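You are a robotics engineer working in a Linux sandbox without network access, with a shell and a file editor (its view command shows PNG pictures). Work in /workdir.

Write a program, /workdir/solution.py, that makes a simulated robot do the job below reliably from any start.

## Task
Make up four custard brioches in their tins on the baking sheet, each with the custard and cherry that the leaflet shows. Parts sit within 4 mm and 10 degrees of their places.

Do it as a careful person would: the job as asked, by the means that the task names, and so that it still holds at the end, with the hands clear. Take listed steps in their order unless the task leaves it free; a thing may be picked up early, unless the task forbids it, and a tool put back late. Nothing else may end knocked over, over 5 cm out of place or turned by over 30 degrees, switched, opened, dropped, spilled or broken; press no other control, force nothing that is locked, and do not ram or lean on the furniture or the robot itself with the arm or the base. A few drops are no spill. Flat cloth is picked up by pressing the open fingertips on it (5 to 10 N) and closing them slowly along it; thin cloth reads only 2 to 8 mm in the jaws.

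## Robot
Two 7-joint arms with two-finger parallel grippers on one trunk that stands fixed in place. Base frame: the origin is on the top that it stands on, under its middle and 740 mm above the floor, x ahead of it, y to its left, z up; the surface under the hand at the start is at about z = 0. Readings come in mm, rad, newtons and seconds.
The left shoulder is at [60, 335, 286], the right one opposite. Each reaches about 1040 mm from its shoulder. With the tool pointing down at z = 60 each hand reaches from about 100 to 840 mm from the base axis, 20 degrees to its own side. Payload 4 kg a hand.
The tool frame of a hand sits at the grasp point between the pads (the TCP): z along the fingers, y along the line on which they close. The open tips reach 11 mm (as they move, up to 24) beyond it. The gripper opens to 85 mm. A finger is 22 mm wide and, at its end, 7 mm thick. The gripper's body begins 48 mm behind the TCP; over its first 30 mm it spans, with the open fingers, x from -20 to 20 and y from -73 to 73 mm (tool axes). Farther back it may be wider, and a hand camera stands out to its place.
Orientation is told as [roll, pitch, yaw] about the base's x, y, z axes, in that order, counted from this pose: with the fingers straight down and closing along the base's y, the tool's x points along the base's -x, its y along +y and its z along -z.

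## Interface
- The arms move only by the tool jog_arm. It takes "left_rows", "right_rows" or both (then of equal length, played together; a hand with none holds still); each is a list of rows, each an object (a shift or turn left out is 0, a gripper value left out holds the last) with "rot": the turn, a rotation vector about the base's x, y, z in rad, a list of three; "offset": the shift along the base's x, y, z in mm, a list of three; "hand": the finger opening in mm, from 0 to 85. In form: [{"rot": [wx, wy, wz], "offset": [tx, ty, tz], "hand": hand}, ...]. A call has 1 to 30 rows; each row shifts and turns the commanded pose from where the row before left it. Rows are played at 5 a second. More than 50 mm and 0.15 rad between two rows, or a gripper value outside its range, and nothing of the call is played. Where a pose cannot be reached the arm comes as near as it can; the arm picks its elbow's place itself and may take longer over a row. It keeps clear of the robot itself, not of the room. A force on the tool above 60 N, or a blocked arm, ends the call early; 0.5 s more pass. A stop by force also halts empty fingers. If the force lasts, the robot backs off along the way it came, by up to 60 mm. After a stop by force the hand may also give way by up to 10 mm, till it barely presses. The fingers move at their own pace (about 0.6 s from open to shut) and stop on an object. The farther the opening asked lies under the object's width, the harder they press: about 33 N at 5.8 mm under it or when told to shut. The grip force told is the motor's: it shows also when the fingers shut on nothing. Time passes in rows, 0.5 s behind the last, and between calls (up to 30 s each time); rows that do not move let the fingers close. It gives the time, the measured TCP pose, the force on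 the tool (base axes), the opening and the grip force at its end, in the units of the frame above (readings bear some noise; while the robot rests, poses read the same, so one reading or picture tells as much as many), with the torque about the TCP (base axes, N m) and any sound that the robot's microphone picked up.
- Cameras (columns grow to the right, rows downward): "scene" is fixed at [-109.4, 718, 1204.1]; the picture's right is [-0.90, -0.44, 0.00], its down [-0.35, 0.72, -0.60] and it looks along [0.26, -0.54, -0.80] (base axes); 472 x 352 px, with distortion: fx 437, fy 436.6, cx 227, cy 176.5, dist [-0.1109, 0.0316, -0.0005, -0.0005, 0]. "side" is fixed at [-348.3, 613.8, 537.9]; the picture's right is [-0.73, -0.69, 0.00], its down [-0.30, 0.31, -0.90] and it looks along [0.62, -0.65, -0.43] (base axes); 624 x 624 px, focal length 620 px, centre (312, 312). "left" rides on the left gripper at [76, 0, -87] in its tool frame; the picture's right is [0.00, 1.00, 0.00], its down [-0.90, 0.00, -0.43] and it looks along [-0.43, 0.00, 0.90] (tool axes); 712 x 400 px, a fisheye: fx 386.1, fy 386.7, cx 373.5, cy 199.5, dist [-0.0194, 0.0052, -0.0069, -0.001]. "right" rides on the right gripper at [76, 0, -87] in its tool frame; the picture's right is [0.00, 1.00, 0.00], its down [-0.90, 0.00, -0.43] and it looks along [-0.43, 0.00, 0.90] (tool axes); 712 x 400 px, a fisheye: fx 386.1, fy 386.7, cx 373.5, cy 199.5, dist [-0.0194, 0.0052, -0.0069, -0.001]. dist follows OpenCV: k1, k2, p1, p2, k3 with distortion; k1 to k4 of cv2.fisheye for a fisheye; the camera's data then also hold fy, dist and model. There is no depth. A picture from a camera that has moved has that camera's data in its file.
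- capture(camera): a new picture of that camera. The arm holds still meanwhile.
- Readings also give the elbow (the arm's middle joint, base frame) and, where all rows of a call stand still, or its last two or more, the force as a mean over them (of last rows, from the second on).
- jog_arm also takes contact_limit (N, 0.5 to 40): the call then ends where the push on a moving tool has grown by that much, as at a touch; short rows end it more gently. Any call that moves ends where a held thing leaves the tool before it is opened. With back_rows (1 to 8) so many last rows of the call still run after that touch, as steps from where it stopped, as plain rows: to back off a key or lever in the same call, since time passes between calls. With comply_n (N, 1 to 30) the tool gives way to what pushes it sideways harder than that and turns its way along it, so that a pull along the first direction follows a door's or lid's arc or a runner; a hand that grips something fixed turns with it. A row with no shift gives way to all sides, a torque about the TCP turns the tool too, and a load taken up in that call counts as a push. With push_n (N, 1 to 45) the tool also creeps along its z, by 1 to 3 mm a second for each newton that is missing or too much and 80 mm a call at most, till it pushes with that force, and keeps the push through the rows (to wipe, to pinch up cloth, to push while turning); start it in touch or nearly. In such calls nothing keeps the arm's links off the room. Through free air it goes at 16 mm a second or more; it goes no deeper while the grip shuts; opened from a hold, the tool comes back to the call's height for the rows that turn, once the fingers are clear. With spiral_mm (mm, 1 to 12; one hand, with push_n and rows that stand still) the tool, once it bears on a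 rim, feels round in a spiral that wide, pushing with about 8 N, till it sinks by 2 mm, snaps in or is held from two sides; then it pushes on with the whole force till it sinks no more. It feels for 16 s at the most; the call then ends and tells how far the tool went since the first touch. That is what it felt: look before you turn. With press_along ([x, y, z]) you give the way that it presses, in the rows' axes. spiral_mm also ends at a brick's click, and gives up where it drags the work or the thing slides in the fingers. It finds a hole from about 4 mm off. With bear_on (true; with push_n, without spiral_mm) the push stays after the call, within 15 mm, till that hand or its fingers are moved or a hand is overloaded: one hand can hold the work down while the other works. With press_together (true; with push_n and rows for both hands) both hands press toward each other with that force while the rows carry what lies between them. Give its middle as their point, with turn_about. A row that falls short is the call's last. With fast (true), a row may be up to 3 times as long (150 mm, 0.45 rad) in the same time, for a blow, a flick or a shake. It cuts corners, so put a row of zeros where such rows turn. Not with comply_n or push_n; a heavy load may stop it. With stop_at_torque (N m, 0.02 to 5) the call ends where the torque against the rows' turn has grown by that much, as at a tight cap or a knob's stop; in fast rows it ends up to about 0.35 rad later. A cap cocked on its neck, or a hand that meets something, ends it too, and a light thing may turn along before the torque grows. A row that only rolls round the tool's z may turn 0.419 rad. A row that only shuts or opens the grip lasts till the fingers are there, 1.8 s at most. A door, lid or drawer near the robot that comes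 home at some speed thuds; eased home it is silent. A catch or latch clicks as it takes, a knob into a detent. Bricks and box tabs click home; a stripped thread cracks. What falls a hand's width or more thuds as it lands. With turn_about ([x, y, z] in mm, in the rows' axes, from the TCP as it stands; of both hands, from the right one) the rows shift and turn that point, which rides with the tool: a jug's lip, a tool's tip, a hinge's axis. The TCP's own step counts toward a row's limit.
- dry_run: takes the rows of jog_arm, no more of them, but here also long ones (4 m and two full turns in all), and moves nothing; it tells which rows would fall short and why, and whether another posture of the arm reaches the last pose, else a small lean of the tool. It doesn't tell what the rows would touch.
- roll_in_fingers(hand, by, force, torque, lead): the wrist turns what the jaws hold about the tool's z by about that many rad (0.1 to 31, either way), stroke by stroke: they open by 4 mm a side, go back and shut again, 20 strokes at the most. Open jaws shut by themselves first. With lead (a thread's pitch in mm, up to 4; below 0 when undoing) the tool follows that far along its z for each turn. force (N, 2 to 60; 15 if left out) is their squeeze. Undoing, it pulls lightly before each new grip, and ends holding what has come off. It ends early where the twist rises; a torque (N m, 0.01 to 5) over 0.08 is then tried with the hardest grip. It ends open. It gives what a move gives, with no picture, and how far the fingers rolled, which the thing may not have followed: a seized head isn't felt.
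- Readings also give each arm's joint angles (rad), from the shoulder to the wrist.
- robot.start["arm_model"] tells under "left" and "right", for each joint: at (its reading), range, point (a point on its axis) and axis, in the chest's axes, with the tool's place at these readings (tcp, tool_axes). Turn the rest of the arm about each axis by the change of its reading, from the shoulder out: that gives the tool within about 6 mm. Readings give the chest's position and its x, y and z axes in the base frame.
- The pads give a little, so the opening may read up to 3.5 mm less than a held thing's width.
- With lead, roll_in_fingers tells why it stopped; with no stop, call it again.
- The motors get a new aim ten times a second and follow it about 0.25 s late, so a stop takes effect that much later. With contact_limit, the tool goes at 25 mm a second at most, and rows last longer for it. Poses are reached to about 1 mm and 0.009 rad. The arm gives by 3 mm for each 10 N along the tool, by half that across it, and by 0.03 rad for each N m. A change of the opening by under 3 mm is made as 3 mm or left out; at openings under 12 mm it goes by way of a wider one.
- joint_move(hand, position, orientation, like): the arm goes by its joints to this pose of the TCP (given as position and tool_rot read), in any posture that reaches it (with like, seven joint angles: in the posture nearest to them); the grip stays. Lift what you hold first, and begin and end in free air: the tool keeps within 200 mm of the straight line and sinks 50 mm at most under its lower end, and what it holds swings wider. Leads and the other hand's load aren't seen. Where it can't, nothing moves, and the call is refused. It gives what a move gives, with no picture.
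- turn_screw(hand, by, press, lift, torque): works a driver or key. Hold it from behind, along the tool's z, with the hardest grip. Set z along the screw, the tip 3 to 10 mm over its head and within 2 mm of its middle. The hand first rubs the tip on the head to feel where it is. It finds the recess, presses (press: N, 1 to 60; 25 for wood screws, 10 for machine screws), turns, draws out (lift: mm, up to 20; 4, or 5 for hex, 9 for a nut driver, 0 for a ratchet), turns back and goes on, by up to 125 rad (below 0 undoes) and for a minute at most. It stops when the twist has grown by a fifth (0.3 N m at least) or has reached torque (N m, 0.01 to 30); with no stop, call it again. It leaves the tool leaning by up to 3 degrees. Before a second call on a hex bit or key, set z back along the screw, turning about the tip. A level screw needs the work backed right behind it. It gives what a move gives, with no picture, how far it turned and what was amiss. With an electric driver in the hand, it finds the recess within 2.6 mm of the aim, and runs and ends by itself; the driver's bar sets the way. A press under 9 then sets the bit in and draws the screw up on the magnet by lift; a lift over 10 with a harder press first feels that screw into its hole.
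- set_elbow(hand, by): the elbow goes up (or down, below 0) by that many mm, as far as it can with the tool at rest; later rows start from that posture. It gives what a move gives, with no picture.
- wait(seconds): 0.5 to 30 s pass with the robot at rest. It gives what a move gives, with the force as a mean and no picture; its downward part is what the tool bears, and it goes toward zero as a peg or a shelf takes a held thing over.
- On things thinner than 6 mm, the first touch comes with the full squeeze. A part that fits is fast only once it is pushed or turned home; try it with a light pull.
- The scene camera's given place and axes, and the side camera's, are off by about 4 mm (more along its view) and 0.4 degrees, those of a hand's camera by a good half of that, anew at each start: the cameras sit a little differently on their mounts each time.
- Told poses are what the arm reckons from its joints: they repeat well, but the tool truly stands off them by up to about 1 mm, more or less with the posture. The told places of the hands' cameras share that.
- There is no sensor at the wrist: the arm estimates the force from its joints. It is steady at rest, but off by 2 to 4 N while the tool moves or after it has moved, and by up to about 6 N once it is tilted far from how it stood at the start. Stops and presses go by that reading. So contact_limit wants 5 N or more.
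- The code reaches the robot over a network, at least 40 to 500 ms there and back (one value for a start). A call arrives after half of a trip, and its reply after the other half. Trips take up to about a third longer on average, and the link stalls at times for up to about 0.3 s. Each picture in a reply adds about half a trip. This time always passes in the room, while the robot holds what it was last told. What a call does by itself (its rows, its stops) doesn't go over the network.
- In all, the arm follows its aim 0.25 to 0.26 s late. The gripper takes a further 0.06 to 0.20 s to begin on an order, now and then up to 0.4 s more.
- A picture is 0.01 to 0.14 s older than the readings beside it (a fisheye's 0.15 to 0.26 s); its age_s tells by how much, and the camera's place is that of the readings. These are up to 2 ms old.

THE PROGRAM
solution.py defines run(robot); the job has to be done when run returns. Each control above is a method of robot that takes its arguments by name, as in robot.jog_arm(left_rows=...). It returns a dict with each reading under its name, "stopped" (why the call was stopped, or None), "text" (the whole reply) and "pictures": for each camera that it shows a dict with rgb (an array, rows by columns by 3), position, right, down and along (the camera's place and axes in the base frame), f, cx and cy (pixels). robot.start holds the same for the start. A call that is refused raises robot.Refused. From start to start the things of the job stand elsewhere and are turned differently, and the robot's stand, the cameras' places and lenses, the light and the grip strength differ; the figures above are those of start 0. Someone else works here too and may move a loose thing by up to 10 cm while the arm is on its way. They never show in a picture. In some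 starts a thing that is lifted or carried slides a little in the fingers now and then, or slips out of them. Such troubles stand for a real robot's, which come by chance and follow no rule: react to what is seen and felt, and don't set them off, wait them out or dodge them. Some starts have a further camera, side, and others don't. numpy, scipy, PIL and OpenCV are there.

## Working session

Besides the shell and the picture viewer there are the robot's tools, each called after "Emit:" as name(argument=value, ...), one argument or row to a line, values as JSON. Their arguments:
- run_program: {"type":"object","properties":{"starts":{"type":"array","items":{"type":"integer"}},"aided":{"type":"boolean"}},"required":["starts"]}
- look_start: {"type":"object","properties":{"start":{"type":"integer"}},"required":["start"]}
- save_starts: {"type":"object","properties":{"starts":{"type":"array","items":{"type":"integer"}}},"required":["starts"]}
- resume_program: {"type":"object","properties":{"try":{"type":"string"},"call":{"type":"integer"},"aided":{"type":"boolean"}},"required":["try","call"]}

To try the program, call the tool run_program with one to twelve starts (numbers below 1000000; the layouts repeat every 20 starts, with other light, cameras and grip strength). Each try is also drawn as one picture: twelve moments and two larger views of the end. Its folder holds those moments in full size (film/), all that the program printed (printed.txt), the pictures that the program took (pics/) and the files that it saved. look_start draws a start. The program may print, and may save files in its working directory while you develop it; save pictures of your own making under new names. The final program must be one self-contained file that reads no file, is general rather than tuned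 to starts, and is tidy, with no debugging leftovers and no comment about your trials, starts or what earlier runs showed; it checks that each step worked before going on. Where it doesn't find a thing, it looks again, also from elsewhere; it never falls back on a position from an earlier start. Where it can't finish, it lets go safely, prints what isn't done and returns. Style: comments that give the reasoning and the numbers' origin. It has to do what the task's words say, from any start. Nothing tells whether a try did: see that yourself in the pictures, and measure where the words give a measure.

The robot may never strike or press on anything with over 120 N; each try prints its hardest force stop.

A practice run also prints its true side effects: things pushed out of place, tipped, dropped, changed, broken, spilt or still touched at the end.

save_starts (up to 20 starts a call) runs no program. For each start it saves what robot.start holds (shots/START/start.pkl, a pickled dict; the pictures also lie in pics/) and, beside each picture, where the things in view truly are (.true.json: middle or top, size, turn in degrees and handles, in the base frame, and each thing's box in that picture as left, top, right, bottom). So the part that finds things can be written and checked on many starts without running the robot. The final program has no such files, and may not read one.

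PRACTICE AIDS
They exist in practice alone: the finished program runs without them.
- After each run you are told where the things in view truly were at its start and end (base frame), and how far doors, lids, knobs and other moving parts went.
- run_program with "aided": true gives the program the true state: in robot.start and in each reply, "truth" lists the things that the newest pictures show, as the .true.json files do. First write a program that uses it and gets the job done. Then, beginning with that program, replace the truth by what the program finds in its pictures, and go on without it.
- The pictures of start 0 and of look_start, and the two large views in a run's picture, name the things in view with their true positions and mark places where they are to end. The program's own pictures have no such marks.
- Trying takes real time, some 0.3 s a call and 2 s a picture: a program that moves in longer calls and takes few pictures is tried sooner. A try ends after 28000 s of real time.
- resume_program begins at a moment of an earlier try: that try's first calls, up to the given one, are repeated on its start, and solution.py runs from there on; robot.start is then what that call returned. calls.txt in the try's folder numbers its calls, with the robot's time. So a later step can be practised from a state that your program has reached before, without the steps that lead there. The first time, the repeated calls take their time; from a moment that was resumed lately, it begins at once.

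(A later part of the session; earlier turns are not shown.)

```bash
cd /workdir && cat src/a_head.py src/b_view.py
```

```text
"""Make up four custard brioches on the ringed baking sheet, in the leaflet's order.

The hand cameras survey the board and fit a solid of revolution to every part. Each part is looked
at again from close by, stood up first if it has tipped over, gripped just under its width, measured
in the fingers, set into its seat and checked there. Units are mm, rad and N, in the base frame.
"""
import copy
import heapq
import itertools
from dataclasses import dataclass, replace
from functools import lru_cache

import cv2
import numpy as np
from scipy.ndimage import maximum_filter1d
from scipy.spatial.transform import Rotation

UP = np.array([0.0, 0.0, 1.0])
DOWN_AXES = np.diag([-1.0, 1.0, -1.0])  # the tool's axes at roll = pitch = yaw = 0


def unit(v):
    return v / (np.linalg.norm(v, axis=-1, keepdims=True) + 1e-12)


def turn(rotvec):
    return Rotation.from_rotvec(rotvec).as_matrix()


def level(angle):
    """The level unit vector with this heading."""
    return np.array([np.cos(angle), np.sin(angle), 0.0])


def tilted(tilt, heading):
    """The unit vector that leans this far from the vertical toward this heading."""
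    return np.cos(tilt) * UP + np.sin(tilt) * level(heading)


def wrap(angle):
    return (angle + np.pi) % (2 * np.pi) - np.pi


def heading_of(v):
    return np.arctan2(v[1], v[0])


def frame_about(axis):
    """Some right-handed frame (as columns) whose z is this axis."""
    x = unit(np.cross([0.0, 1.0, 0.0] if abs(axis[1]) < 0.9 else [1.0, 0.0, 0.0], axis))
    return np.column_stack([x, np.cross(axis, x), axis])


def circle(radius, z, count):
    a = np.arange(count) * 2 * np.pi / count
    return np.column_stack([radius * np.cos(a), radius * np.sin(a), np.full(count, float(z))])


def ramp(x, zero, one):
    """0 at `zero`, 1 at `one`, straight between: a soft threshold in either direction."""
    return np.clip((x - zero) / (one - zero), 0.0, 1.0)


# ---------------------------------------------------------------------------------------- the hand

CAMERA_AT = np.array([76.0, 0.0, -87.0])  # the hand camera in the tool frame, as specified
CAMERA_ALONG = unit(np.array([-0.43, 0.0, 0.90]))


def tip_reach(opening):
    """How far the tips stand beyond the TCP. They swing on 57 mm links: 24 shut, 11 wide open."""
    return 24.2 - 57.15 + np.sqrt(57.15 ** 2 - (opening / 2 - 5.3) ** 2)


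def finger_blocks(opening):
    """Pad, finger back, knuckle and links of both fingers, each as the corners of a convex block.

    The pad is the specified 22 x 7 mm; the rest is traced from the hand camera's view of it.
    """
    y, z = opening / 2, tip_reach(opening)
    sections = [
        (11.0, [(y, z), (y + 7, z), (y + 7, z - 38), (y, z - 38)]),
        (7.0, [(y + 7, z - 4), (y + 12, z - 12), (y + 14, z - 38), (y + 7, z - 38)]),
        (19.5, [(y + 2, z - 43), (y + 7, z - 38), (y + 13, z - 42), (22, -66), (5, -66)]),
        (14.0, [(y + 7, z - 38), (y + 27, z - 42), (y + 32, z - 49), (56, -70), (38, -70)]),
    ]
    return [np.array([(sx * half, sy * a, b) for a, b in outline for sx in (-1, 1)])
            for half, outline in sections for sy in (-1, 1)]


@lru_cache(None)
def hand_cloud(*openings):
    """Points all over the hand in the tool frame, and the extra room that each of them is given.

    The blocks behind the fingers are traced from side views and so are known less well.
    """
    def box(x, y, z):
        return np.array(list(itertools.product(x, y, z)), float)

    camera = CAMERA_AT + box((-14, 14), (-14, 14), (-28, 1)) @ turn([0, np.arcsin(CAMERA_ALONG[0]), 0]).T
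    blocks = [(block, 0.0 if k < 4 else 1.5) for opening in openings for k, block in enumerate(finger_blocks(opening))]
    blocks += [(block, 5.0) for block in (
        box((-20, 20), (-70, 70), (-98, -55)),  # the body with its links
        box((-62, 40), (-25, 25), (-130, -85)),  # its base with the plug
        np.vstack([circle(47, -110, 8), circle(47, -330, 8)]),  # the wrist
        box((30, 82), (-45, 45), (-165, -140)),  # the wrist's own sensor bar
        camera)]
    points, extra = [], []
    for block, margin in blocks:
        cell = 4.0 + 2 * margin
        filled = np.vstack([np.linspace(a, b, int(np.linalg.norm(a - b) / cell) + 2)
                            for a, b in itertools.combinations(block, 2)])
        filled = np.vstack([block, filled[np.unique(np.round(filled / cell), axis=0, return_index=True)[1]]])
        points.append(filled), extra.append(np.full(len(filled), margin))
    return np.vstack(points), np.concatenate(extra)


# ---------------------------------------------------------------------------------------- pictures

@dataclass
class Lens:
    """What sets one hand camera apart from its told data."""
    mount: np.ndarray  # a shift and a turn, in the tool's axes
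    cast: np.ndarray  # its log R/G and log G/B for grey things


class View:
    """A hand camera's picture: its geometry, its colours and the edges in it."""

    def __init__(self, picture, tool_at, tool_axes, opening, lens):
        self.picture, self.opening = picture, opening
        self.tool_at, self.tool_axes = tool_at, tool_axes
        self.rgb = cv2.GaussianBlur(picture["rgb"].astype(np.float32), (0, 0), 0.8)
        self.correct(lens)

    def correct(self, lens):
        p = self.picture
        self.eye = p["position"] + self.tool_axes @ lens.mount[:3]
        self.axes = np.array([p["right"], p["down"], p["along"]]) @ turn(self.tool_axes @ lens.mount[3:]).T
        hidden = np.zeros(p["rgb"].shape[:2], np.uint8)
        for block in finger_blocks(self.opening):
            hull = cv2.convexHull(self.project(self.tool_at + block @ self.tool_axes.T).round().astype(np.int32))
            cv2.fillConvexPoly(hidden, hull, 1)
        self.clear = cv2.dilate(hidden, np.ones((7, 7), np.uint8)) == 0
        self._balance(lens.cast)
        self._maps = {}

    def ratios(self):
        """Log R/G, log G/B and log brightness: shade changes only the last."""
        log = np.log(cv2.GaussianBlur(self.rgb, (0, 0), 0.75) + 6)
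        return log[..., 0] - log[..., 1], log[..., 1] - log[..., 2], log.mean(axis=2)

    def _balance(self, cast):
        """Brightness, hue and tint, with the board as the reference.

        The board is the commonest warm colour in every view. Against the grey table its ratios are
        R/G = e^0.27 and G/B = e^0.28, which takes out each picture's exposure and local light.
        """
        red, yellow, light = self.ratios()
        red, yellow = red - float(cast[0]), yellow - float(cast[1])
        wood = self.clear & (red > 0.15) & (red < 0.5) & (yellow > 0.1) & (yellow < 0.5)
        if wood.sum() > 8000:
            red, yellow = red - np.median(red[wood]) + 0.27, yellow - np.median(yellow[wood]) + 0.28
            self.light = light - np.median(light[wood])
        else:
            self.light = light - np.median(light[self.clear]) + 0.2  # the grey top is that much lighter
        self.hue = np.degrees(np.arctan2(yellow, red))
        self.tint = np.hypot(red, yellow)

    def likeness(self, colour):
        """How much each pixel looks like this colour, from 0 to 1.

        Measured hue and tint: red 1 deg, 1.1; chocolate 30, 0.33; wood 47, 0.39; dough 66, 0.3;
        vanilla 75, 0.75; green 130, 0.9; metal and table top under 0.1. The limits lie midway.
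        """
        if colour not in self._maps:
            h, t, light = self.hue, self.tint, self.light
            # The cameras saturate at about 230, first in red: pale things in the sun go lemon, then white.
            glare = ramp(self.rgb.max(axis=2), 200, 220)
            glare = glare * np.maximum(ramp(abs(h - 100), 45, 33), ramp(t, 0.14, 0.08) / 2)
            rules = {
                "red": lambda: ramp(abs(h), 24, 14) * ramp(t, 0.35, 0.6),
                "green": lambda: ramp(h, 92, 108) * ramp(t, 0.2, 0.4),
                "vanilla": lambda: np.maximum(ramp(abs(h - 78), 19, 12) * ramp(t, 0.45, 0.6),
                                              glare * ramp(t, 0.2, 0.35)),
                "dough": lambda: ramp(t, 0.62, 0.5) * np.maximum(ramp(abs(h - 70), 17, 11) * ramp(t, 0.11, 0.19),
                                                                 glare),
                # Its glossy sides mirror the wood's hue, but stay darker than any shadow on it.
                "chocolate": lambda: ramp(t, 0.09, 0.17) * np.maximum(
                    ramp(abs(h - 20), 23, 16) * ramp(t, 0.7, 0.55) * ramp(light, 0.25, 0.0),
                    ramp(abs(h - 38), 22, 16) * ramp(light, -0.6, -0.9)),
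                "wood": lambda: ramp(abs(h - 46), 13, 8) * ramp(t, 0.15, 0.25) * ramp(t, 0.65, 0.55),
                "black": lambda: ramp(t, 0.27, 0.17) * ramp(light, -0.2, -0.5),
                "silver": lambda: ramp(t, 0.24, 0.12) * ramp(light, -0.6, -0.3),
                "grey": lambda: ramp(t, 0.24, 0.12),
            }
            self._maps[colour] = rules[colour]().astype(np.float32)
        return self._maps[colour]

    def glints(self):
        """How uneven the brightness is around each pixel, from 0 (like the table) to 1."""
        if "glints" not in self._maps:
            uneven = cv2.GaussianBlur(abs(self.light - cv2.GaussianBlur(self.light, (0, 0), 4)), (0, 0), 4)
            self._maps["glints"] = ramp(uneven, 0.015, 0.05).astype(np.float32)
        return self._maps["glints"]

    def _directions(self, blur):
        """Each pixel's edge direction as a doubled angle's cosine and sine, fading with the contrast."""
        if blur not in self._maps:
            log = np.log(self.rgb + 12)
            channels = np.dstack([log.mean(axis=2), 2 * (log[..., :2] - log[..., 1:])])
            du, dv = (cv2.Sobel(channels, -1, *order, scale=0.25) for order in ((1, 0), (0, 1)))
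            uu, vv, uv = ((a * b).sum(axis=2) for a, b in ((du, du), (dv, dv), (du, dv)))
            doubled = np.dstack([uu - vv, 2 * uv]) / (uu + vv + 0.08 ** 2)[..., None]
            self._maps[blur] = cv2.GaussianBlur(doubled * self.clear[..., None], (0, 0), blur)
        return self._maps[blur]

    def agreement(self, edges, shifts):
        """For each shift of a model, how many of its edge points then lie along edges of the picture."""
        start = self.project(edges.points)
        across = self.project(edges.points + edges.normals) - start
        middle = edges.points.mean(axis=0)
        pixels = start + (self.project(middle + shifts) - self.project(middle))[:, None]
        angle = 2 * np.arctan2(across[:, 1], across[:, 0])
        doubled = self.sample(self._directions(int(np.ceil(np.median(np.linalg.norm(across, axis=1)) / 1.5))), pixels)
        total = doubled[..., 0] @ np.cos(angle) + doubled[..., 1] @ np.sin(angle)
        if edges.colour:
            inside, outside = (self.sample(self.likeness(edges.colour), pixels + k * across) for k in (-2, 2))
            total += 0.5 * (inside - outside) @ edges.outer
        return total

    def project(self, points):
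        """Pixels of these points (OpenCV's fisheye model)."""
        p = self.picture
        q = (points - self.eye) @ self.axes.T
        off = np.hypot(q[..., 0], q[..., 1]) + 1e-9
        angle = np.minimum(np.arctan2(off, q[..., 2]), 1.35)  # the lens model folds back past this
        k, a2 = p["dist"], angle * angle
        scale = angle * (1 + a2 * (k[0] + a2 * (k[1] + a2 * (k[2] + a2 * k[3])))) / off
        return np.stack([p["f"] * scale * q[..., 0] + p["cx"], p["fy"] * scale * q[..., 1] + p["cy"]], axis=-1)

    def ray(self, pixel):
        p = self.picture
        lens = np.array([[p["f"], 0, p["cx"]], [0, p["fy"], p["cy"]], [0, 0, 1.0]])
        flat = cv2.fisheye.undistortPoints(np.array([[pixel]], float), lens, np.array(p["dist"], float))
        return unit(np.append(flat[0, 0], 1.0) @ self.axes)

    def sees(self, pixels, past_fingers=True):
        """Which pixels lie well inside the picture and, if asked, clear of the fingers."""
        rows, cols = self.clear.shape
        u, v = pixels[..., 0], pixels[..., 1]
        inside = (u > 10) & (u < cols - 11) & (v > 4) & (v < rows - 5)
        if not past_fingers:
            return inside
        return inside & self.clear[np.clip(v, 0, rows - 1).astype(int), np.clip(u, 0, cols - 1).astype(int)]

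    @staticmethod
    def sample(image, pixels):
        pixels = np.asarray(pixels if pixels.ndim == 3 else pixels[None], np.float32)
        return cv2.remap(image, pixels, None, cv2.INTER_LINEAR, borderMode=cv2.BORDER_REPLICATE)

    def find_edges(self, edges, reach):
        """Search across each model edge for the picture's edge.

        Returns the offsets along the normals (mm), each find's strength (0 to 1) and mm per pixel.
        """
        start = self.project(edges.points)
        across = self.project(edges.points + edges.normals) - start
        grain = 1 / np.linalg.norm(across, axis=1)
        half = int(np.clip(np.ceil(reach / np.median(grain)), 3, 30))
        steps = np.arange(-half - 3, half + 4, dtype=float)
        pixels = start[:, None] + steps[:, None] * unit(across)[:, None]
        rgb = self.sample(self.rgb, pixels)
        step = (rgb[:, 4:-2] - rgb[:, 2:-4]) / (rgb.mean(axis=(1, 2))[:, None, None] + 12)
        lighter = step.mean(axis=2)
        # Colour steps count double: shadows and wood grain change little but the brightness.
        contrast = np.sqrt(lighter ** 2 + 4 * (step[..., 0] - step[..., 1]) ** 2
                           + 4 * (step[..., 1] - step[..., 2]) ** 2)
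        peak = np.zeros_like(contrast, bool)
        peak[:, 1:-1] = (contrast[:, 1:-1] >= contrast[:, :-2]) & (contrast[:, 1:-1] > contrast[:, 2:])
        strength = peak * contrast ** 2 / (contrast ** 2 + edges.faint ** 2)
        strength *= np.where(edges.lighter[:, None] * lighter < 0, 0.1, 1.0)
        if edges.colour:
            like = self.sample(self.likeness(edges.colour), pixels)
            light = self.sample(self.light, pixels)
            # Its colour has to end here, unless what follows is its far darker mirror image or shadow.
            fits = like[:, :-6] * (1 - like[:, 6:] * ramp(abs(light[:, :-6] - light[:, 6:]), 0.45, 0.2))
            strength *= np.where(edges.outer[:, None], 0.2 + 0.8 * fits, 1.0)
        offsets = steps[3:-3] * grain[:, None]
        best = np.argmax(strength * np.exp(-0.5 * (offsets / np.maximum(reach, 2 * grain[:, None])) ** 2), axis=1)
        line, best = np.arange(len(best)), np.clip(best, 1, 2 * half - 1)
        a, b, c = (contrast[line, best + k] for k in (-1, 0, 1))
        between = np.clip(0.5 * (a - c) / np.minimum(a - 2 * b + c, -1e-6), -0.5, 0.5)
        return offsets[line, best] + between * grain, strength[line, best], grain


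@dataclass
class Edges:
    """Points on a model's visible edges, with normals square to the line of sight."""
    points: np.ndarray
    normals: np.ndarray
    outer: np.ndarray  # on the silhouette, so that the thing's colour ends there
    lighter: np.ndarray  # +1 or -1 where the picture has to get lighter or darker along the normal
    colour: str = ""
    faint: float = 0.1  # the contrast that counts half; about three times the cameras' grain

    @staticmethod
    def joined(groups, colour, faint):
        """From groups of (points, normals, outer, lighter), the last two given once for a group."""
        points, normals = (np.vstack([group[k] for group in groups]) for k in (0, 1))
        outer, lighter = (np.concatenate([np.full(len(group[0]), group[k]) for group in groups]) for k in (2, 3))
        return Edges(points, normals, outer, lighter, colour, faint)

    def only(self, keep):
        return Edges(self.points[keep], self.normals[keep], self.outer[keep], self.lighter[keep],
                     self.colour, self.faint)


def silhouette(cloud, eye, count):
    """Evenly spread points and outward normals on the outline of a convex cloud, seen from `eye`."""
    sight = cloud - eye
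    flat = sight @ frame_about(unit(sight.mean(axis=0)))
    flat = flat[:, :2] / np.maximum(flat[:, 2:], 1.0)
    ring = cv2.convexHull(flat.astype(np.float32), returnPoints=False)[:, 0]
    ring = np.append(ring, ring[0])
    run = np.append(0, np.cumsum(np.linalg.norm(np.diff(flat[ring], axis=0), axis=1)))
    at = (np.arange(count) + 0.5) * run[-1] / count
    side = np.searchsorted(run, at) - 1
    a, b = cloud[ring[side]], cloud[ring[side + 1]]
    points = a + (b - a) * ((at - run[side]) / (run[side + 1] - run[side]))[:, None]
    normals = unit(np.cross(b - a, points - eye))
    return points, normals * np.sign(np.sum(normals * (points - cloud.mean(axis=0)), axis=1))[:, None]


def across_sight(points, tangents, outward, eye):
    """Normals of a drawn edge: square to it and to the line of sight, on the `outward` side."""
    normals = unit(np.cross(tangents, points - eye))
    return normals * np.where(np.sum(normals * outward, axis=1) < 0, -1, 1)[:, None]


def fit_edges(edges_of, centre, axes, views, priors, reaches):
    """Shift and turn a rigid model until its edges lie on those in the views.

    `edges_of(centre, axes, view)` gives the visible edges; `priors(centre, axes)` gives what else is
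    known, as rows (six slopes, wanted change, tolerance). `reaches` are the shrinking search widths.
    Returns the centre, the axes and the share of the edges that was found.
    """
    for reach in reaches:
        finds = []
        for view in views:
            edges = edges_of(centre, axes, view)
            if len(edges.points) >= 8:
                finds.append((np.hstack([edges.normals, np.cross(edges.points - centre, edges.normals)]),
                              *view.find_edges(edges, reach)))
        if not finds:
            return centre, axes, 0.0
        slope, offset, strength, grain = map(np.concatenate, zip(*finds))
        known = np.array([[*row, want] / np.float64(tolerance) for row, want, tolerance in priors(centre, axes)])
        noise = 0.35 + 0.8 * grain  # flutes and lumps, plus most of a pixel
        move = np.zeros(6)
        for _ in range(4):
            miss = (offset - slope @ move) / np.maximum(noise, reach / 3)
            weight = strength / (1 + miss ** 2) ** 2 / noise ** 2 / 3  # neighbours err alike in threes
            normal = slope.T @ (slope * weight[:, None]) + known[:, :6].T @ known[:, :6]
            move = np.linalg.solve(normal + np.diag([1e-3] * 3 + [2.0] * 3),
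                                   slope.T @ (weight * offset) + known[:, :6].T @ known[:, 6])
        centre, axes = centre + move[:3], turn(move[3:]) @ axes
    found = strength * np.exp(-0.5 * ((offset - slope @ move) / noise) ** 2)
    # Two long lines, like the board's edge and the leaflet's foot, fit half of almost any outline.
    # So the edges that face each level way have to show; on real things 0.7 as well as the whole, or more.
    facing = (slope[:, :3] @ circle(1.0, 0.0, 14).T) ** 2
    worst = np.min((found @ facing + 0.5) / (facing.sum(axis=0) + 1))
    return centre, axes, min(found.sum() / max(len(found), 16), 1.5 * worst)


def keep_shift(direction, change, tolerance):
    return [*direction, 0, 0, 0], change, tolerance


def keep_turn(direction, change, tolerance):
    return [0, 0, 0, *direction], change, tolerance


def pad_edges(centre, axes, view):
    """The edges of both pads: the light strip on their near side and their dark far outline."""
    y, z = view.opening / 2, tip_reach(view.opening)
    lines = [  # from, to, outward, and whether the picture gets lighter that way
        ((11, y + 1.3, z - 34), (11, y + 1.3, z - 6), (0, 1, 0), 1),
        ((11, y + 6.5, z - 34), (11, y + 6.5, z - 14), (0, 1, 0), -1),
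        ((11, y + 2.3, z - 36.7), (11, y + 5.5, z - 36.7), (0, 0, 1), 1),
        ((-11, y, z - 33), (-11, y, z - 7), (-1, 0, 0), 1),
        ((-6, y, z), (6, y, z), (0, 0, 1), 1),
    ]
    rows = []
    for a, b, outward, lighter in lines:
        for mirror in (np.array([1, 1, 1]), np.array([1, -1, 1])):
            rows += [[*p * mirror, *np.subtract(b, a) * mirror, *outward * mirror, lighter]
                     for p in np.linspace(a, b, 8)]
    rows = np.array(rows, float)
    points = centre + rows[:, :3] @ axes.T
    normals = across_sight(points, rows[:, 3:6] @ axes.T, rows[:, 6:9] @ axes.T, view.eye)
    edges = Edges(points, normals, np.zeros(len(rows), bool), rows[:, 9], faint=0.15)
    return edges.only(view.sees(view.project(points), past_fingers=False))


def find_mount(view):
    """The correction to a hand camera's told place, from where it sees its own open fingers.

    The told place is off by about 2.5 mm and 0.25 degrees. Tying the camera to the pads removes
    that error just where it matters, at the grasp point. Returns the correction and its score.
    """
    at, axes = view.tool_at, view.tool_axes

    def priors(centre, turned):
        twist = Rotation.from_matrix(turned @ axes.T).as_rotvec()
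        return [keep_turn(e, -twist @ e, 0.004) for e in np.eye(3)]

    guesses = [at + a * view.axes[0] + b * view.axes[1] for a in (-5, 0, 5) for b in (-5, 0, 5)]
    fits = [fit_edges(pad_edges, g, axes, [view], priors, (4, 3, 2, 1, 1)) for g in guesses]
    centre, turned, score = max(fits, key=lambda fit: fit[2])
    # The pads seem moved by this much; really the camera has moved the opposite way.
    back = axes @ turned.T
    eye = at + back @ (view.eye - centre)
    return np.append(axes.T @ (eye - view.eye), axes.T @ Rotation.from_matrix(back).as_rotvec()), score


def calibrate(views):
    """A camera's Lens, from its views of the whole table with the fingers open."""
    mounts, scores = map(np.array, zip(*(find_mount(view) for view in views)))
    # Table and sheet are the coolest large surfaces and fill well over a third of these views.
    ratios = np.vstack([np.dstack(view.ratios()[:2])[view.clear][::7] for view in views])
    warmth = ratios.sum(axis=1)
    low, high = np.percentile(warmth, (5, 35))
    return Lens(np.median(mounts[scores > 0.85 * scores.max()], axis=0),
                np.median(ratios[(warmth > low) & (warmth < high)], axis=0))
```

```bash
cd /workdir && cat src/c_parts.py; sed -n 1,250p src/d_scene.py
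```

```text
# ------------------------------------------------------------------------------------------- parts

def corner_gap(out, past):
    """The distance to a solid, from those to its side and to its end; below zero inside it."""
    return np.where((out > 0) & (past > 0), np.hypot(out, past), np.maximum(out, past))


@dataclass(eq=False)
class Kind:
    """A sort of part: a solid of revolution about its middle, traced from close-up pictures."""
    name: str
    outline: list  # (radius, height) from the foot to the top
    lip: tuple  # (radius, height) of the edge of its hollow
    lying: float  # its tilt when it lies on its side
    seated: float  # the height of its middle over the sheet's floor in the finished brioche
    girth: float  # the height at which flat jaws meet it
    bite: float  # how far past that the fingertips go; its seat leaves room for no more
    squeeze: float  # the opening to ask for when gripping it
    firm: float  # the grip force that carries it, with half as much again to spare
    rights: float  # let go at up to this tilt it rocks upright: well under half its toppling angle

    def __post_init__(self):
        self.radii, self.heights = np.array(self.outline, float).T
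        self.radius, self.half = self.radii.max(), self.heights[-1]
        self.cloud = np.vstack([circle(r, z, 32) for r, z in self.outline])

    def depth(self, axis):
        """How far its lowest point lies under its middle when its axis points this way."""
        return np.max(self.radii * np.hypot(axis[0], axis[1]) - self.heights * axis[2])


# Jaws that are held up a millimetre or so short of their aim press with 20 N, which spoils soft food.
# So for those parts the opening asked is less than that under their width; it grips with about 1 N.
TIN = Kind("tin", [(17.5, -12.5), (28.4, 12.5)], (28.2, 12.5),
           lying=1.13, seated=12.5, girth=12.0, bite=9.0, squeeze=53.0, firm=5.0, rights=0.4)
DOUGH = Kind("dough ball", [(12.5, -20), (17.6, -12), (22, -3), (24.4, 6), (24.1, 11), (21.6, 17), (18.5, 20)],
             (15.3, 19.0), lying=1.1, seated=22.0, girth=7.5, bite=6.0, squeeze=46.5, firm=0.9, rights=0.2)
CUSTARD = Kind("custard", [(11.6, -11), (12.4, -9.5), (12.7, 6), (10.8, 11)], (9.0, 11.0),
               lying=np.pi / 2, seated=41.5, girth=4.0, bite=3.5, squeeze=24.9, firm=0.42, rights=0.35)
CHERRY = Kind("cherry", [(9.3 * np.sin(a), -8.5 * np.cos(a)) for a in np.linspace(0.2, np.pi - 0.2, 9)],
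              (0.0, 8.5), lying=0.0, seated=55.5, girth=0.0, bite=3.5, squeeze=18.0, firm=0.35, rights=0.0)
KINDS = {"silver": TIN, "black": TIN, "dough": DOUGH, "vanilla": CUSTARD, "chocolate": CUSTARD,
         "red": CHERRY, "green": CHERRY}


@dataclass(eq=False)
class Part:
    colour: str
    centre: np.ndarray
    axis: np.ndarray  # toward its hollow
    score: float = 0.0  # the share of its edges that the pictures bear out
    failures: int = 0  # how often no grip was found for it

    def __str__(self):
        return self.kind.name if self.kind is DOUGH else f"{self.colour} {self.kind.name}"

    @property
    def kind(self):
        return KINDS[self.colour]

    @property
    def tilt(self):
        return np.arccos(np.clip(self.axis[2], -1, 1))

    @property
    def stands(self):
        """Upright enough to be set into its seat as it is, with the wrist making up the rest."""
        return self.tilt < 0.26 or self.kind is CHERRY

    def moved(self, centre, axis):
        return Part(self.colour, np.array(centre, float), np.array(axis, float), self.score)

    def in_frame(self, at, axes):
        return self.moved((self.centre - at) @ axes, self.axis @ axes)

    def out_of_frame(self, at, axes):
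        return self.moved(at + axes @ self.centre, axes @ self.axis)

    def take_over(self, fit):
        """Go by a newer fit. A custard's outline doesn't tell its ends, so those stay as they were."""
        swapped = self.kind is CUSTARD and fit.axis @ self.axis < -0.5
        self.centre, self.axis, self.score = fit.centre, -fit.axis if swapped else fit.axis, fit.score

    def cloud(self):
        return self.centre + self.kind.cloud @ frame_about(self.axis).T

    def gap(self, points):
        """About how far these points are from it; below zero inside it or its hollow."""
        q = points - self.centre
        z = q @ self.axis
        off_axis = np.sqrt(np.maximum(np.sum(q * q, axis=-1) - z * z, 0))
        return corner_gap(off_axis - np.interp(z, self.kind.heights, self.kind.radii), abs(z) - self.kind.half)

    def through_lip(self, points, eye):
        """Which lines of sight pass through the opening of its hollow."""
        radius, height = self.kind.lip
        middle, sight = self.centre + height * self.axis, eye - points
        share = (middle - points) @ self.axis / np.maximum(sight @ self.axis, 1e-6)
        return np.linalg.norm(points + share[:, None] * sight - middle, axis=1) < radius - 1

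    def hides(self, points, eye):
        sight = unit(eye - points)
        nearest = np.sum((self.centre - points) * sight, axis=1)
        along = np.maximum(nearest[:, None] + np.linspace(-1, 1, 15) * self.kind.radius, 1.5)
        blocked = self.gap(points[:, None] + along[..., None] * sight[:, None]).min(axis=1) < 1.0
        return blocked & ~((self.gap(points) < 1.0) & self.through_lip(points, eye))

    def edges(self, view):
        """Its silhouette and, where they show, the lip of its hollow and the edge of a tin's floor."""
        kind, eye, axes = self.kind, view.eye, frame_about(self.axis)
        size = kind.radius * view.picture["f"] / np.linalg.norm(self.centre - eye)
        count = int(np.clip(2 * size, 20, 60))  # a point every three pixels
        points, normals = silhouette(self.cloud(), eye, count)
        groups = [(points, normals, True, 0)]
        rings = {TIN: [(*kind.lip, 0), (kind.radii[0], 1 - kind.half, 0)], DOUGH: [(*kind.lip, 1)]}.get(kind, [])
        if unit(eye - self.centre - kind.lip[1] * self.axis) @ self.axis > 0.25:
            for radius, height, lighter in rings:
                outward = circle(1.0, 0.0, 2 * count // 3) @ axes.T
                ring = self.centre + radius * outward + height * self.axis
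                keep = np.min(np.sum((points[None] - ring[:, None]) * normals, axis=2), axis=1) > 2.0
                if height < 0:
                    keep &= self.through_lip(ring, eye)
                across = across_sight(ring, np.cross(self.axis, outward), outward, eye)
                groups.append((ring[keep], across[keep], False, lighter))
        # Silver mirrors its surroundings, so it has no colour to go by; chocolate is near the wood's.
        return Edges.joined(groups, "" if self.colour == "silver" else self.colour,
                            faint=0.06 if self.colour in ("silver", "chocolate") else 0.1)

    def fill(self, edges, view):
        """How well points just inside its outline have its colour. Silver may mirror anything but black."""
        wall = np.vstack([self.centre + share * (edges.points[edges.outer] - self.centre) for share in (0.7, 0.85)])
        if not len(wall):
            return []
        like = view.sample(view.likeness("black" if self.colour == "silver" else self.colour), view.project(wall))[0]
        return 1 - like if self.colour == "silver" else like

    def dimple(self, view):
        """How plainly the end of a custard that faces this view is hollow, or None if it doesn't show well.

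        Little light gets into the dimple, so the face darkens toward its middle and has a dark crescent
        just inside its near rim. Together these give 0.18 or more, and the flat foot under 0.08. Neither
        responds to an even slope of light, and taking off some blue leaves the white highlights out.
        """
        toward = unit(view.eye - self.centre)
        end = self.axis * np.sign(self.axis @ toward)
        side, angles = unit(np.cross(end, toward)), np.linspace(-np.pi, np.pi, 49)[1:, None]
        spokes = np.cos(angles) * np.cross(side, end) + np.sin(angles) * side
        radii = np.arange(1.0, 11.0, 0.5)
        pixels = view.project(self.centre + self.kind.half * end + radii[:, None, None] * spokes)
        if end @ toward < 0.72 or np.linalg.norm(view.eye - self.centre) > 230 or not view.sees(pixels).all():
            return None
        rgb = view.sample(view.rgb, pixels)
        shade = np.log(np.maximum(rgb[..., 0] - 0.6 * rgb[..., 2], 1.0))

        def band(inner, outer, spread=np.pi):
            return shade[(radii >= inner) & (radii <= outer)][:, abs(angles[:, 0]) <= spread].mean()

        return band(8.5, 10) - band(2, 5) + band(9, 10.5, 1.2) + band(1, 4, 1.2) - 2 * band(5, 7.5, 1.2)

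    def tell_ends(self, views):
        """A custard has nearly the same outline either way round, so go by its dimple where that shows."""
        if self.kind is CUSTARD:
            shown = [(self.dimple(view), np.sign((view.eye - self.centre) @ self.axis)) for view in views]
            if sum(np.clip(dimple - 0.12, -0.1, 0.1) * end for dimple, end in shown if dimple is not None) < 0:
                self.axis = -self.axis


# ------------------------------------------------------------------------------------ the workplace

# Heights over the table and sizes, from pictures taken at known places.
BOARD_TOP, SHEET_FLOOR, RING_TOP, SHEET_RIM = 12.0, 16.5, 22.5, 25.0
SHEET_HALF, RING_RADII = 110.0, (18.7, 25.0)
LEAFLET_LEAN, LEAFLET_TOP = 0.44, 300.0
RINGS = np.array([(-50, 50, 0), (50, -50, 0), (50, 50, 0), (-50, -50, 0)], float)  # ahead, to the left

# What the leaflet shows for each ring, from the bottom up.
RECIPES = 2 * [("silver", "dough", "vanilla", "red")] + 2 * [("black", "dough", "chocolate", "green")]
STOCK = {colour: sum(colour in recipe for recipe in RECIPES) for colour in KINDS}

SHOULDER = np.array([60.0, 335.0, 286.0])

FOUND = 0.36  # the score from which a fit counts; chance edges give up to about 0.3
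# The score that a part in plain sight reaches; dark and mirroring ones show fewer of their edges.
PLAIN = {"silver": 0.5, "black": 0.5, "chocolate": 0.5, "dough": 0.7, "vanilla": 0.7, "red": 0.7, "green": 0.7}


@dataclass
class Slab:
    """A level rectangle."""
    centre: np.ndarray
    heading: float
    half: np.ndarray

    @property
    def axes(self):
        c, s = np.cos(self.heading), np.sin(self.heading)
        return np.array([[c, -s, 0], [s, c, 0], [0, 0, 1.0]])

    def outside(self, points):
        """The level distance from its outline; below zero inside."""
        q = abs(((points - self.centre) @ self.axes)[..., :2]) - self.half
        return corner_gap(q[..., 0], q[..., 1])

    def outward(self, point):
        """The heading that leads out over the nearest side."""
        q = ((point - self.centre) @ self.axes)[:2]
        side = np.argmax(abs(q) - self.half)
        return self.heading + side * np.pi / 2 + (q[side] < 0) * np.pi


class Plan:
    """Views laid onto a level grid, each cell mostly from the view that sees it most squarely."""
    STEP = 2.5

    def __init__(self, views, height):
        eyes = np.array([v.eye for v in views])
        low, high = (f(eyes[:, :2] + s * 1.5 * eyes[:, 2:], axis=0) for f, s in ((np.min, -1), (np.max, 1)))
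        # Nothing can lie farther back than the arms' feet, and nothing farther out can be fetched.
        xs = np.arange(max(low[0], 50), min(high[0], 680), self.STEP)
        ys = np.arange(max(low[1], -850), min(high[1], 850), self.STEP)
        self.points = np.stack(np.meshgrid(xs, ys, [height], indexing="ij"), axis=-1)[:, :, 0]
        self.layers = []
        for view in views:
            pixels, sight = view.project(self.points), self.points - view.eye
            square = sight[..., 2] ** 2 / np.sum(sight * sight, axis=-1)
            weight = view.sees(pixels) * (square > 0.25) * square ** 5 * (300 / (view.eye[2] - height)) ** 3
            self.layers.append((view, pixels.astype(np.float32), weight.astype(np.float32)))
        self.weight = sum(weight for _, _, weight in self.layers)

    def of(self, image_of):
        total = sum(weight * View.sample(image_of(view), pixels) for view, pixels, weight in self.layers)
        return total / (self.weight + 1e-9)

    def largest(self, mask, closing, opening):
        """The largest patch of a mask, rid of gaps and spurs under these sizes, as a filled mask."""
        mask = mask.astype(np.uint8)
        for step, size in ((cv2.MORPH_CLOSE, closing), (cv2.MORPH_OPEN, opening)):
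            mask = cv2.morphologyEx(mask, step, np.ones((int(size / self.STEP) | 1,) * 2, np.uint8))
        outlines = cv2.findContours(mask, cv2.RETR_EXTERNAL, cv2.CHAIN_APPROX_NONE)[0]
        filled = np.zeros_like(mask)
        if outlines:
            cv2.drawContours(filled, [max(outlines, key=cv2.contourArea)], -1, 1, cv2.FILLED)
        return filled > 0

    def slab(self, mask):
        """The rectangle of a mask. Each side goes by its median, so things on it don't shift it."""
        border = self.points[mask & (cv2.erode(mask.astype(np.uint8), np.ones((3, 3), np.uint8)) == 0)] * [1, 1, 0]
        if len(border) < 100:
            return None
        heading = wrap(4 * np.radians(cv2.minAreaRect(border[:, :2].astype(np.float32))[2])) / 4
        for _ in range(2):
            axes = Slab(np.zeros(3), heading, np.zeros(2)).axes
            q = border @ axes
            sides = [(k, q[abs(q[:, k] - end(q[:, k])) < 12]) for k in (0, 1) for end in (np.min, np.max)]
            longest = max(sides, key=lambda side: len(side[1]))
            k, run = longest[0], longest[1][np.argsort(longest[1][:, 1 - longest[0]])]
            step = np.diff([np.median(part, axis=0) for part in np.array_split(run, 2)], axis=0)[0]
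            heading += (2 * k - 1) * step[k] / step[1 - k]
        at = np.array([np.median(run[:, k]) for k, run in sides]).reshape(2, 2)
        return Slab(axes @ [*at.mean(axis=1), 0], heading, np.diff(at)[:, 0] / 2 + self.STEP / 2)

    def blobs(self, like, radius):
        """The middles of patches of about this radius, the plainest first."""
        r = radius / self.STEP
        response = cv2.GaussianBlur(like, (0, 0), 0.5 * r) - cv2.GaussianBlur(like, (0, 0), 1.3 * r)
        # A whole disc gives 0.6; a sixth of that still lets half-hidden things through.
        peak = (response >= cv2.dilate(response, np.ones((int(1.6 * r) | 1,) * 2, np.uint8))) & (response > 0.1)
        return self.points[peak][np.argsort(-response[peak])]


def upright(height):
    """Priors for a thing that stands upright with its middle at this height."""
    def priors(centre, axes):
        lean = np.cross(axes[:, 2], UP * np.sign(axes[2, 2]))
        return [keep_shift(UP, height - centre[2], 0.05)] + [keep_turn(e, lean @ e, 0.001) for e in np.eye(3)[:2]]
    return priors


def resting(kind, ground, tilt, play):
    """Priors for a part that touches this ground at about this tilt, pointing any way."""
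    def priors(centre, axes):
        axis = axes[:, 2]
        return [keep_shift(UP, ground + kind.depth(axis) - centre[2], 0.5),
                keep_turn(unit(np.cross(UP, axis)), tilt - np.arccos(np.clip(axis[2], -1, 1)), play)]
    return priors


def near(part, shift, lean):
    """Priors for a part that is within about these amounts of where it is thought to be."""
    def priors(centre, axes):
        back = np.cross(axes[:, 2], part.axis)
        return ([keep_shift(e, (part.centre - centre) @ e, s) for e, s in zip(np.eye(3), shift * np.ones(3))]
                + [keep_turn(e, back @ e, lean) for e in np.eye(3)])
    return priors


class Scene:
    """What is known of the board, the sheet, the leaflet and the parts."""

    def __init__(self):
        self.board = self.sheet = self.leaflet = None
        self.loose = []
        self.stacks = [[] for _ in RINGS]
        self.held = None
        self.untouched = True  # till a part has been lifted, nothing can have fallen onto the sheet

    @property
    def parts(self):
        return self.loose + [part for stack in self.stacks for part in stack]

    def ring(self, k):
        return self.sheet.centre + self.sheet.axes @ RINGS[k] + SHEET_FLOOR * UP

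    def place(self, k, colour):
        """A part of this colour as it belongs on ring k."""
        return Part(colour, self.ring(k) + KINDS[colour].seated * UP, UP)

    def from_rings(self, points):
        """The level distance from the middle of the nearest ring."""
        on_sheet = (points - self.sheet.centre) @ self.sheet.axes
        return np.linalg.norm(abs(on_sheet[..., :2]) - abs(RINGS[0, :2]), axis=-1)

    def ground(self, point):
        if self.sheet.outside(point) < 0:
            return SHEET_FLOOR
        return BOARD_TOP if self.board.outside(point) < 0 else 0.0

    # ---- the board, the sheet and the leaflet

    def find_furniture(self, views):
        """Find board, sheet and leaflet in views that cover the table. Tells whether all were there."""
        plan = Plan(views, BOARD_TOP)
        board = plan.slab(plan.largest(plan.of(lambda v: v.likeness("wood")) > 0.5, 12, 15))
        if board is None or board.half.min() < SHEET_HALF:
            return False
        self.board = board
        plan = Plan(views, SHEET_RIM)
        wood = plan.of(lambda v: v.likeness("wood"))
        sheet = plan.slab(plan.largest((wood < 0.5) & (board.outside(plan.points) < 0), 5, 80))
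        if sheet is None:
            return False
        earlier, self.sheet = self.sheet, Slab(sheet.centre, sheet.heading, np.full(2, SHEET_HALF))
        if earlier:
            self._carry_stacks(earlier)
        self._find_leaflet(Plan(views, 0.0))
        return self.refit_sheet(views, (10, 6, 4, 2, 1.5)) > FOUND

    def _find_leaflet(self, plan):
        """Its foot: where paper, far lighter than the table, begins behind the board."""
        q = (plan.points - self.board.centre) @ self.board.axes
        behind = (q[..., 0] > self.board.half[0] + 4) & (abs(q[..., 1]) < self.board.half[1]) & (plan.weight > 0)
        light = plan.of(lambda v: v.light)
        # If it isn't made out, the whole strip behind the board is kept clear of.
        self.leaflet = Slab(self.board.centre + self.board.axes[:, 0] * (self.board.half[0] + 15),
                            self.board.heading, np.array([0, self.board.half[1]]))
        if behind.sum() > 1000:
            middle = np.mean(np.percentile(light[behind], (30, 90)))
            paper = plan.largest(behind & (light > middle), 8, 8)
            paper = plan.largest(paper, 0, 25)
            if paper.sum() > 1000:
                foot = plan.slab(paper & (q[..., 0] < q[paper][:, 0].min() + 35))
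                if foot and foot.half[1] > 150:
                    self.leaflet = Slab(foot.centre - foot.axes[:, 0] * foot.half[0], foot.heading, foot.half * [0, 1])

    def _carry_stacks(self, earlier):
        for part in (part for stack in self.stacks for part in stack):
            part.centre = self.sheet.centre + self.sheet.axes @ ((part.centre - earlier.centre) @ earlier.axes)

    def _sheet_edges(self, centre, axes, view):
        """Both edges of the rim's bright top, and both feet of each empty ring seen from above."""
        along, spokes = np.linspace(-92, 92, 24)[:, None], circle(1.0, 0.0, 24)
        groups = []
        for outward in circle(1.0, 0.0, 4) @ axes.T:
            side = np.cross(UP, outward)
            # Seen from inside, that top lies between the dark wall and the wood.
            if (view.eye - centre) @ outward < SHEET_HALF + 20:
                for half, outer, lighter in ((SHEET_HALF, True, 0), (SHEET_HALF - 2.6, False, 1)):
                    points = centre + half * outward + along * side + (SHEET_RIM - 1) * UP
                    normals = across_sight(points, side, np.tile(outward, (24, 1)), view.eye)
                    groups.append((points, normals, outer, lighter))
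        for middle, stack in zip(centre + RINGS @ axes.T, self.stacks):
            if not stack and unit(view.eye - middle)[2] > 0.8:
                for radius in RING_RADII:
                    points = middle + radius * spokes + (SHEET_FLOOR + 1) * UP
                    groups.append((points, across_sight(points, np.cross(UP, spokes), spokes, view.eye), False, 0))
        edges = Edges.joined(groups, "grey", faint=0.08)
        return self.visible(edges.only(np.linalg.norm(edges.points - view.eye, axis=1) < 1.6 * view.eye[2]), view)

    def refit_sheet(self, views, reaches):
        """Correct the sheet's place from these views if they bear it out; returns the score."""
        start = self.sheet

        def priors(centre, axes):
            return (upright(0.0)(centre, axes) + [keep_shift(e, (start.centre - centre) @ e, 5) for e in np.eye(3)[:2]]
                    + [keep_turn(UP, start.heading - np.arctan2(axes[1, 0], axes[0, 0]), 0.03)])

        centre, axes, score = fit_edges(self._sheet_edges, start.centre, start.axes, views, priors, reaches)
        if score > FOUND:
            self.sheet = Slab(centre * [1, 1, 0], np.arctan2(axes[1, 0], axes[0, 0]), start.half)
        return score

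    # ---- the parts

    def visible(self, edges, view, own=()):
        """Those edge points that neither the fingers, the board nor other parts hide."""
        edges = edges.only(view.sees(view.project(edges.points)))
        points, eye = edges.points, view.eye
        if not len(points):
            return edges
        share = (BOARD_TOP - points[:, 2]) / (eye[2] - points[:, 2])
        keep = (share < 0) | (self.board.outside(points + share[:, None] * (eye - points)) > 1)
        sights = unit(points - eye)
        for other in self.parts + ([self.held] if self.held else []):
            toward = other.centre - eye
            if other not in own and toward @ toward - np.max(sights @ toward) ** 2 < (1.3 * other.kind.radius) ** 2:
```

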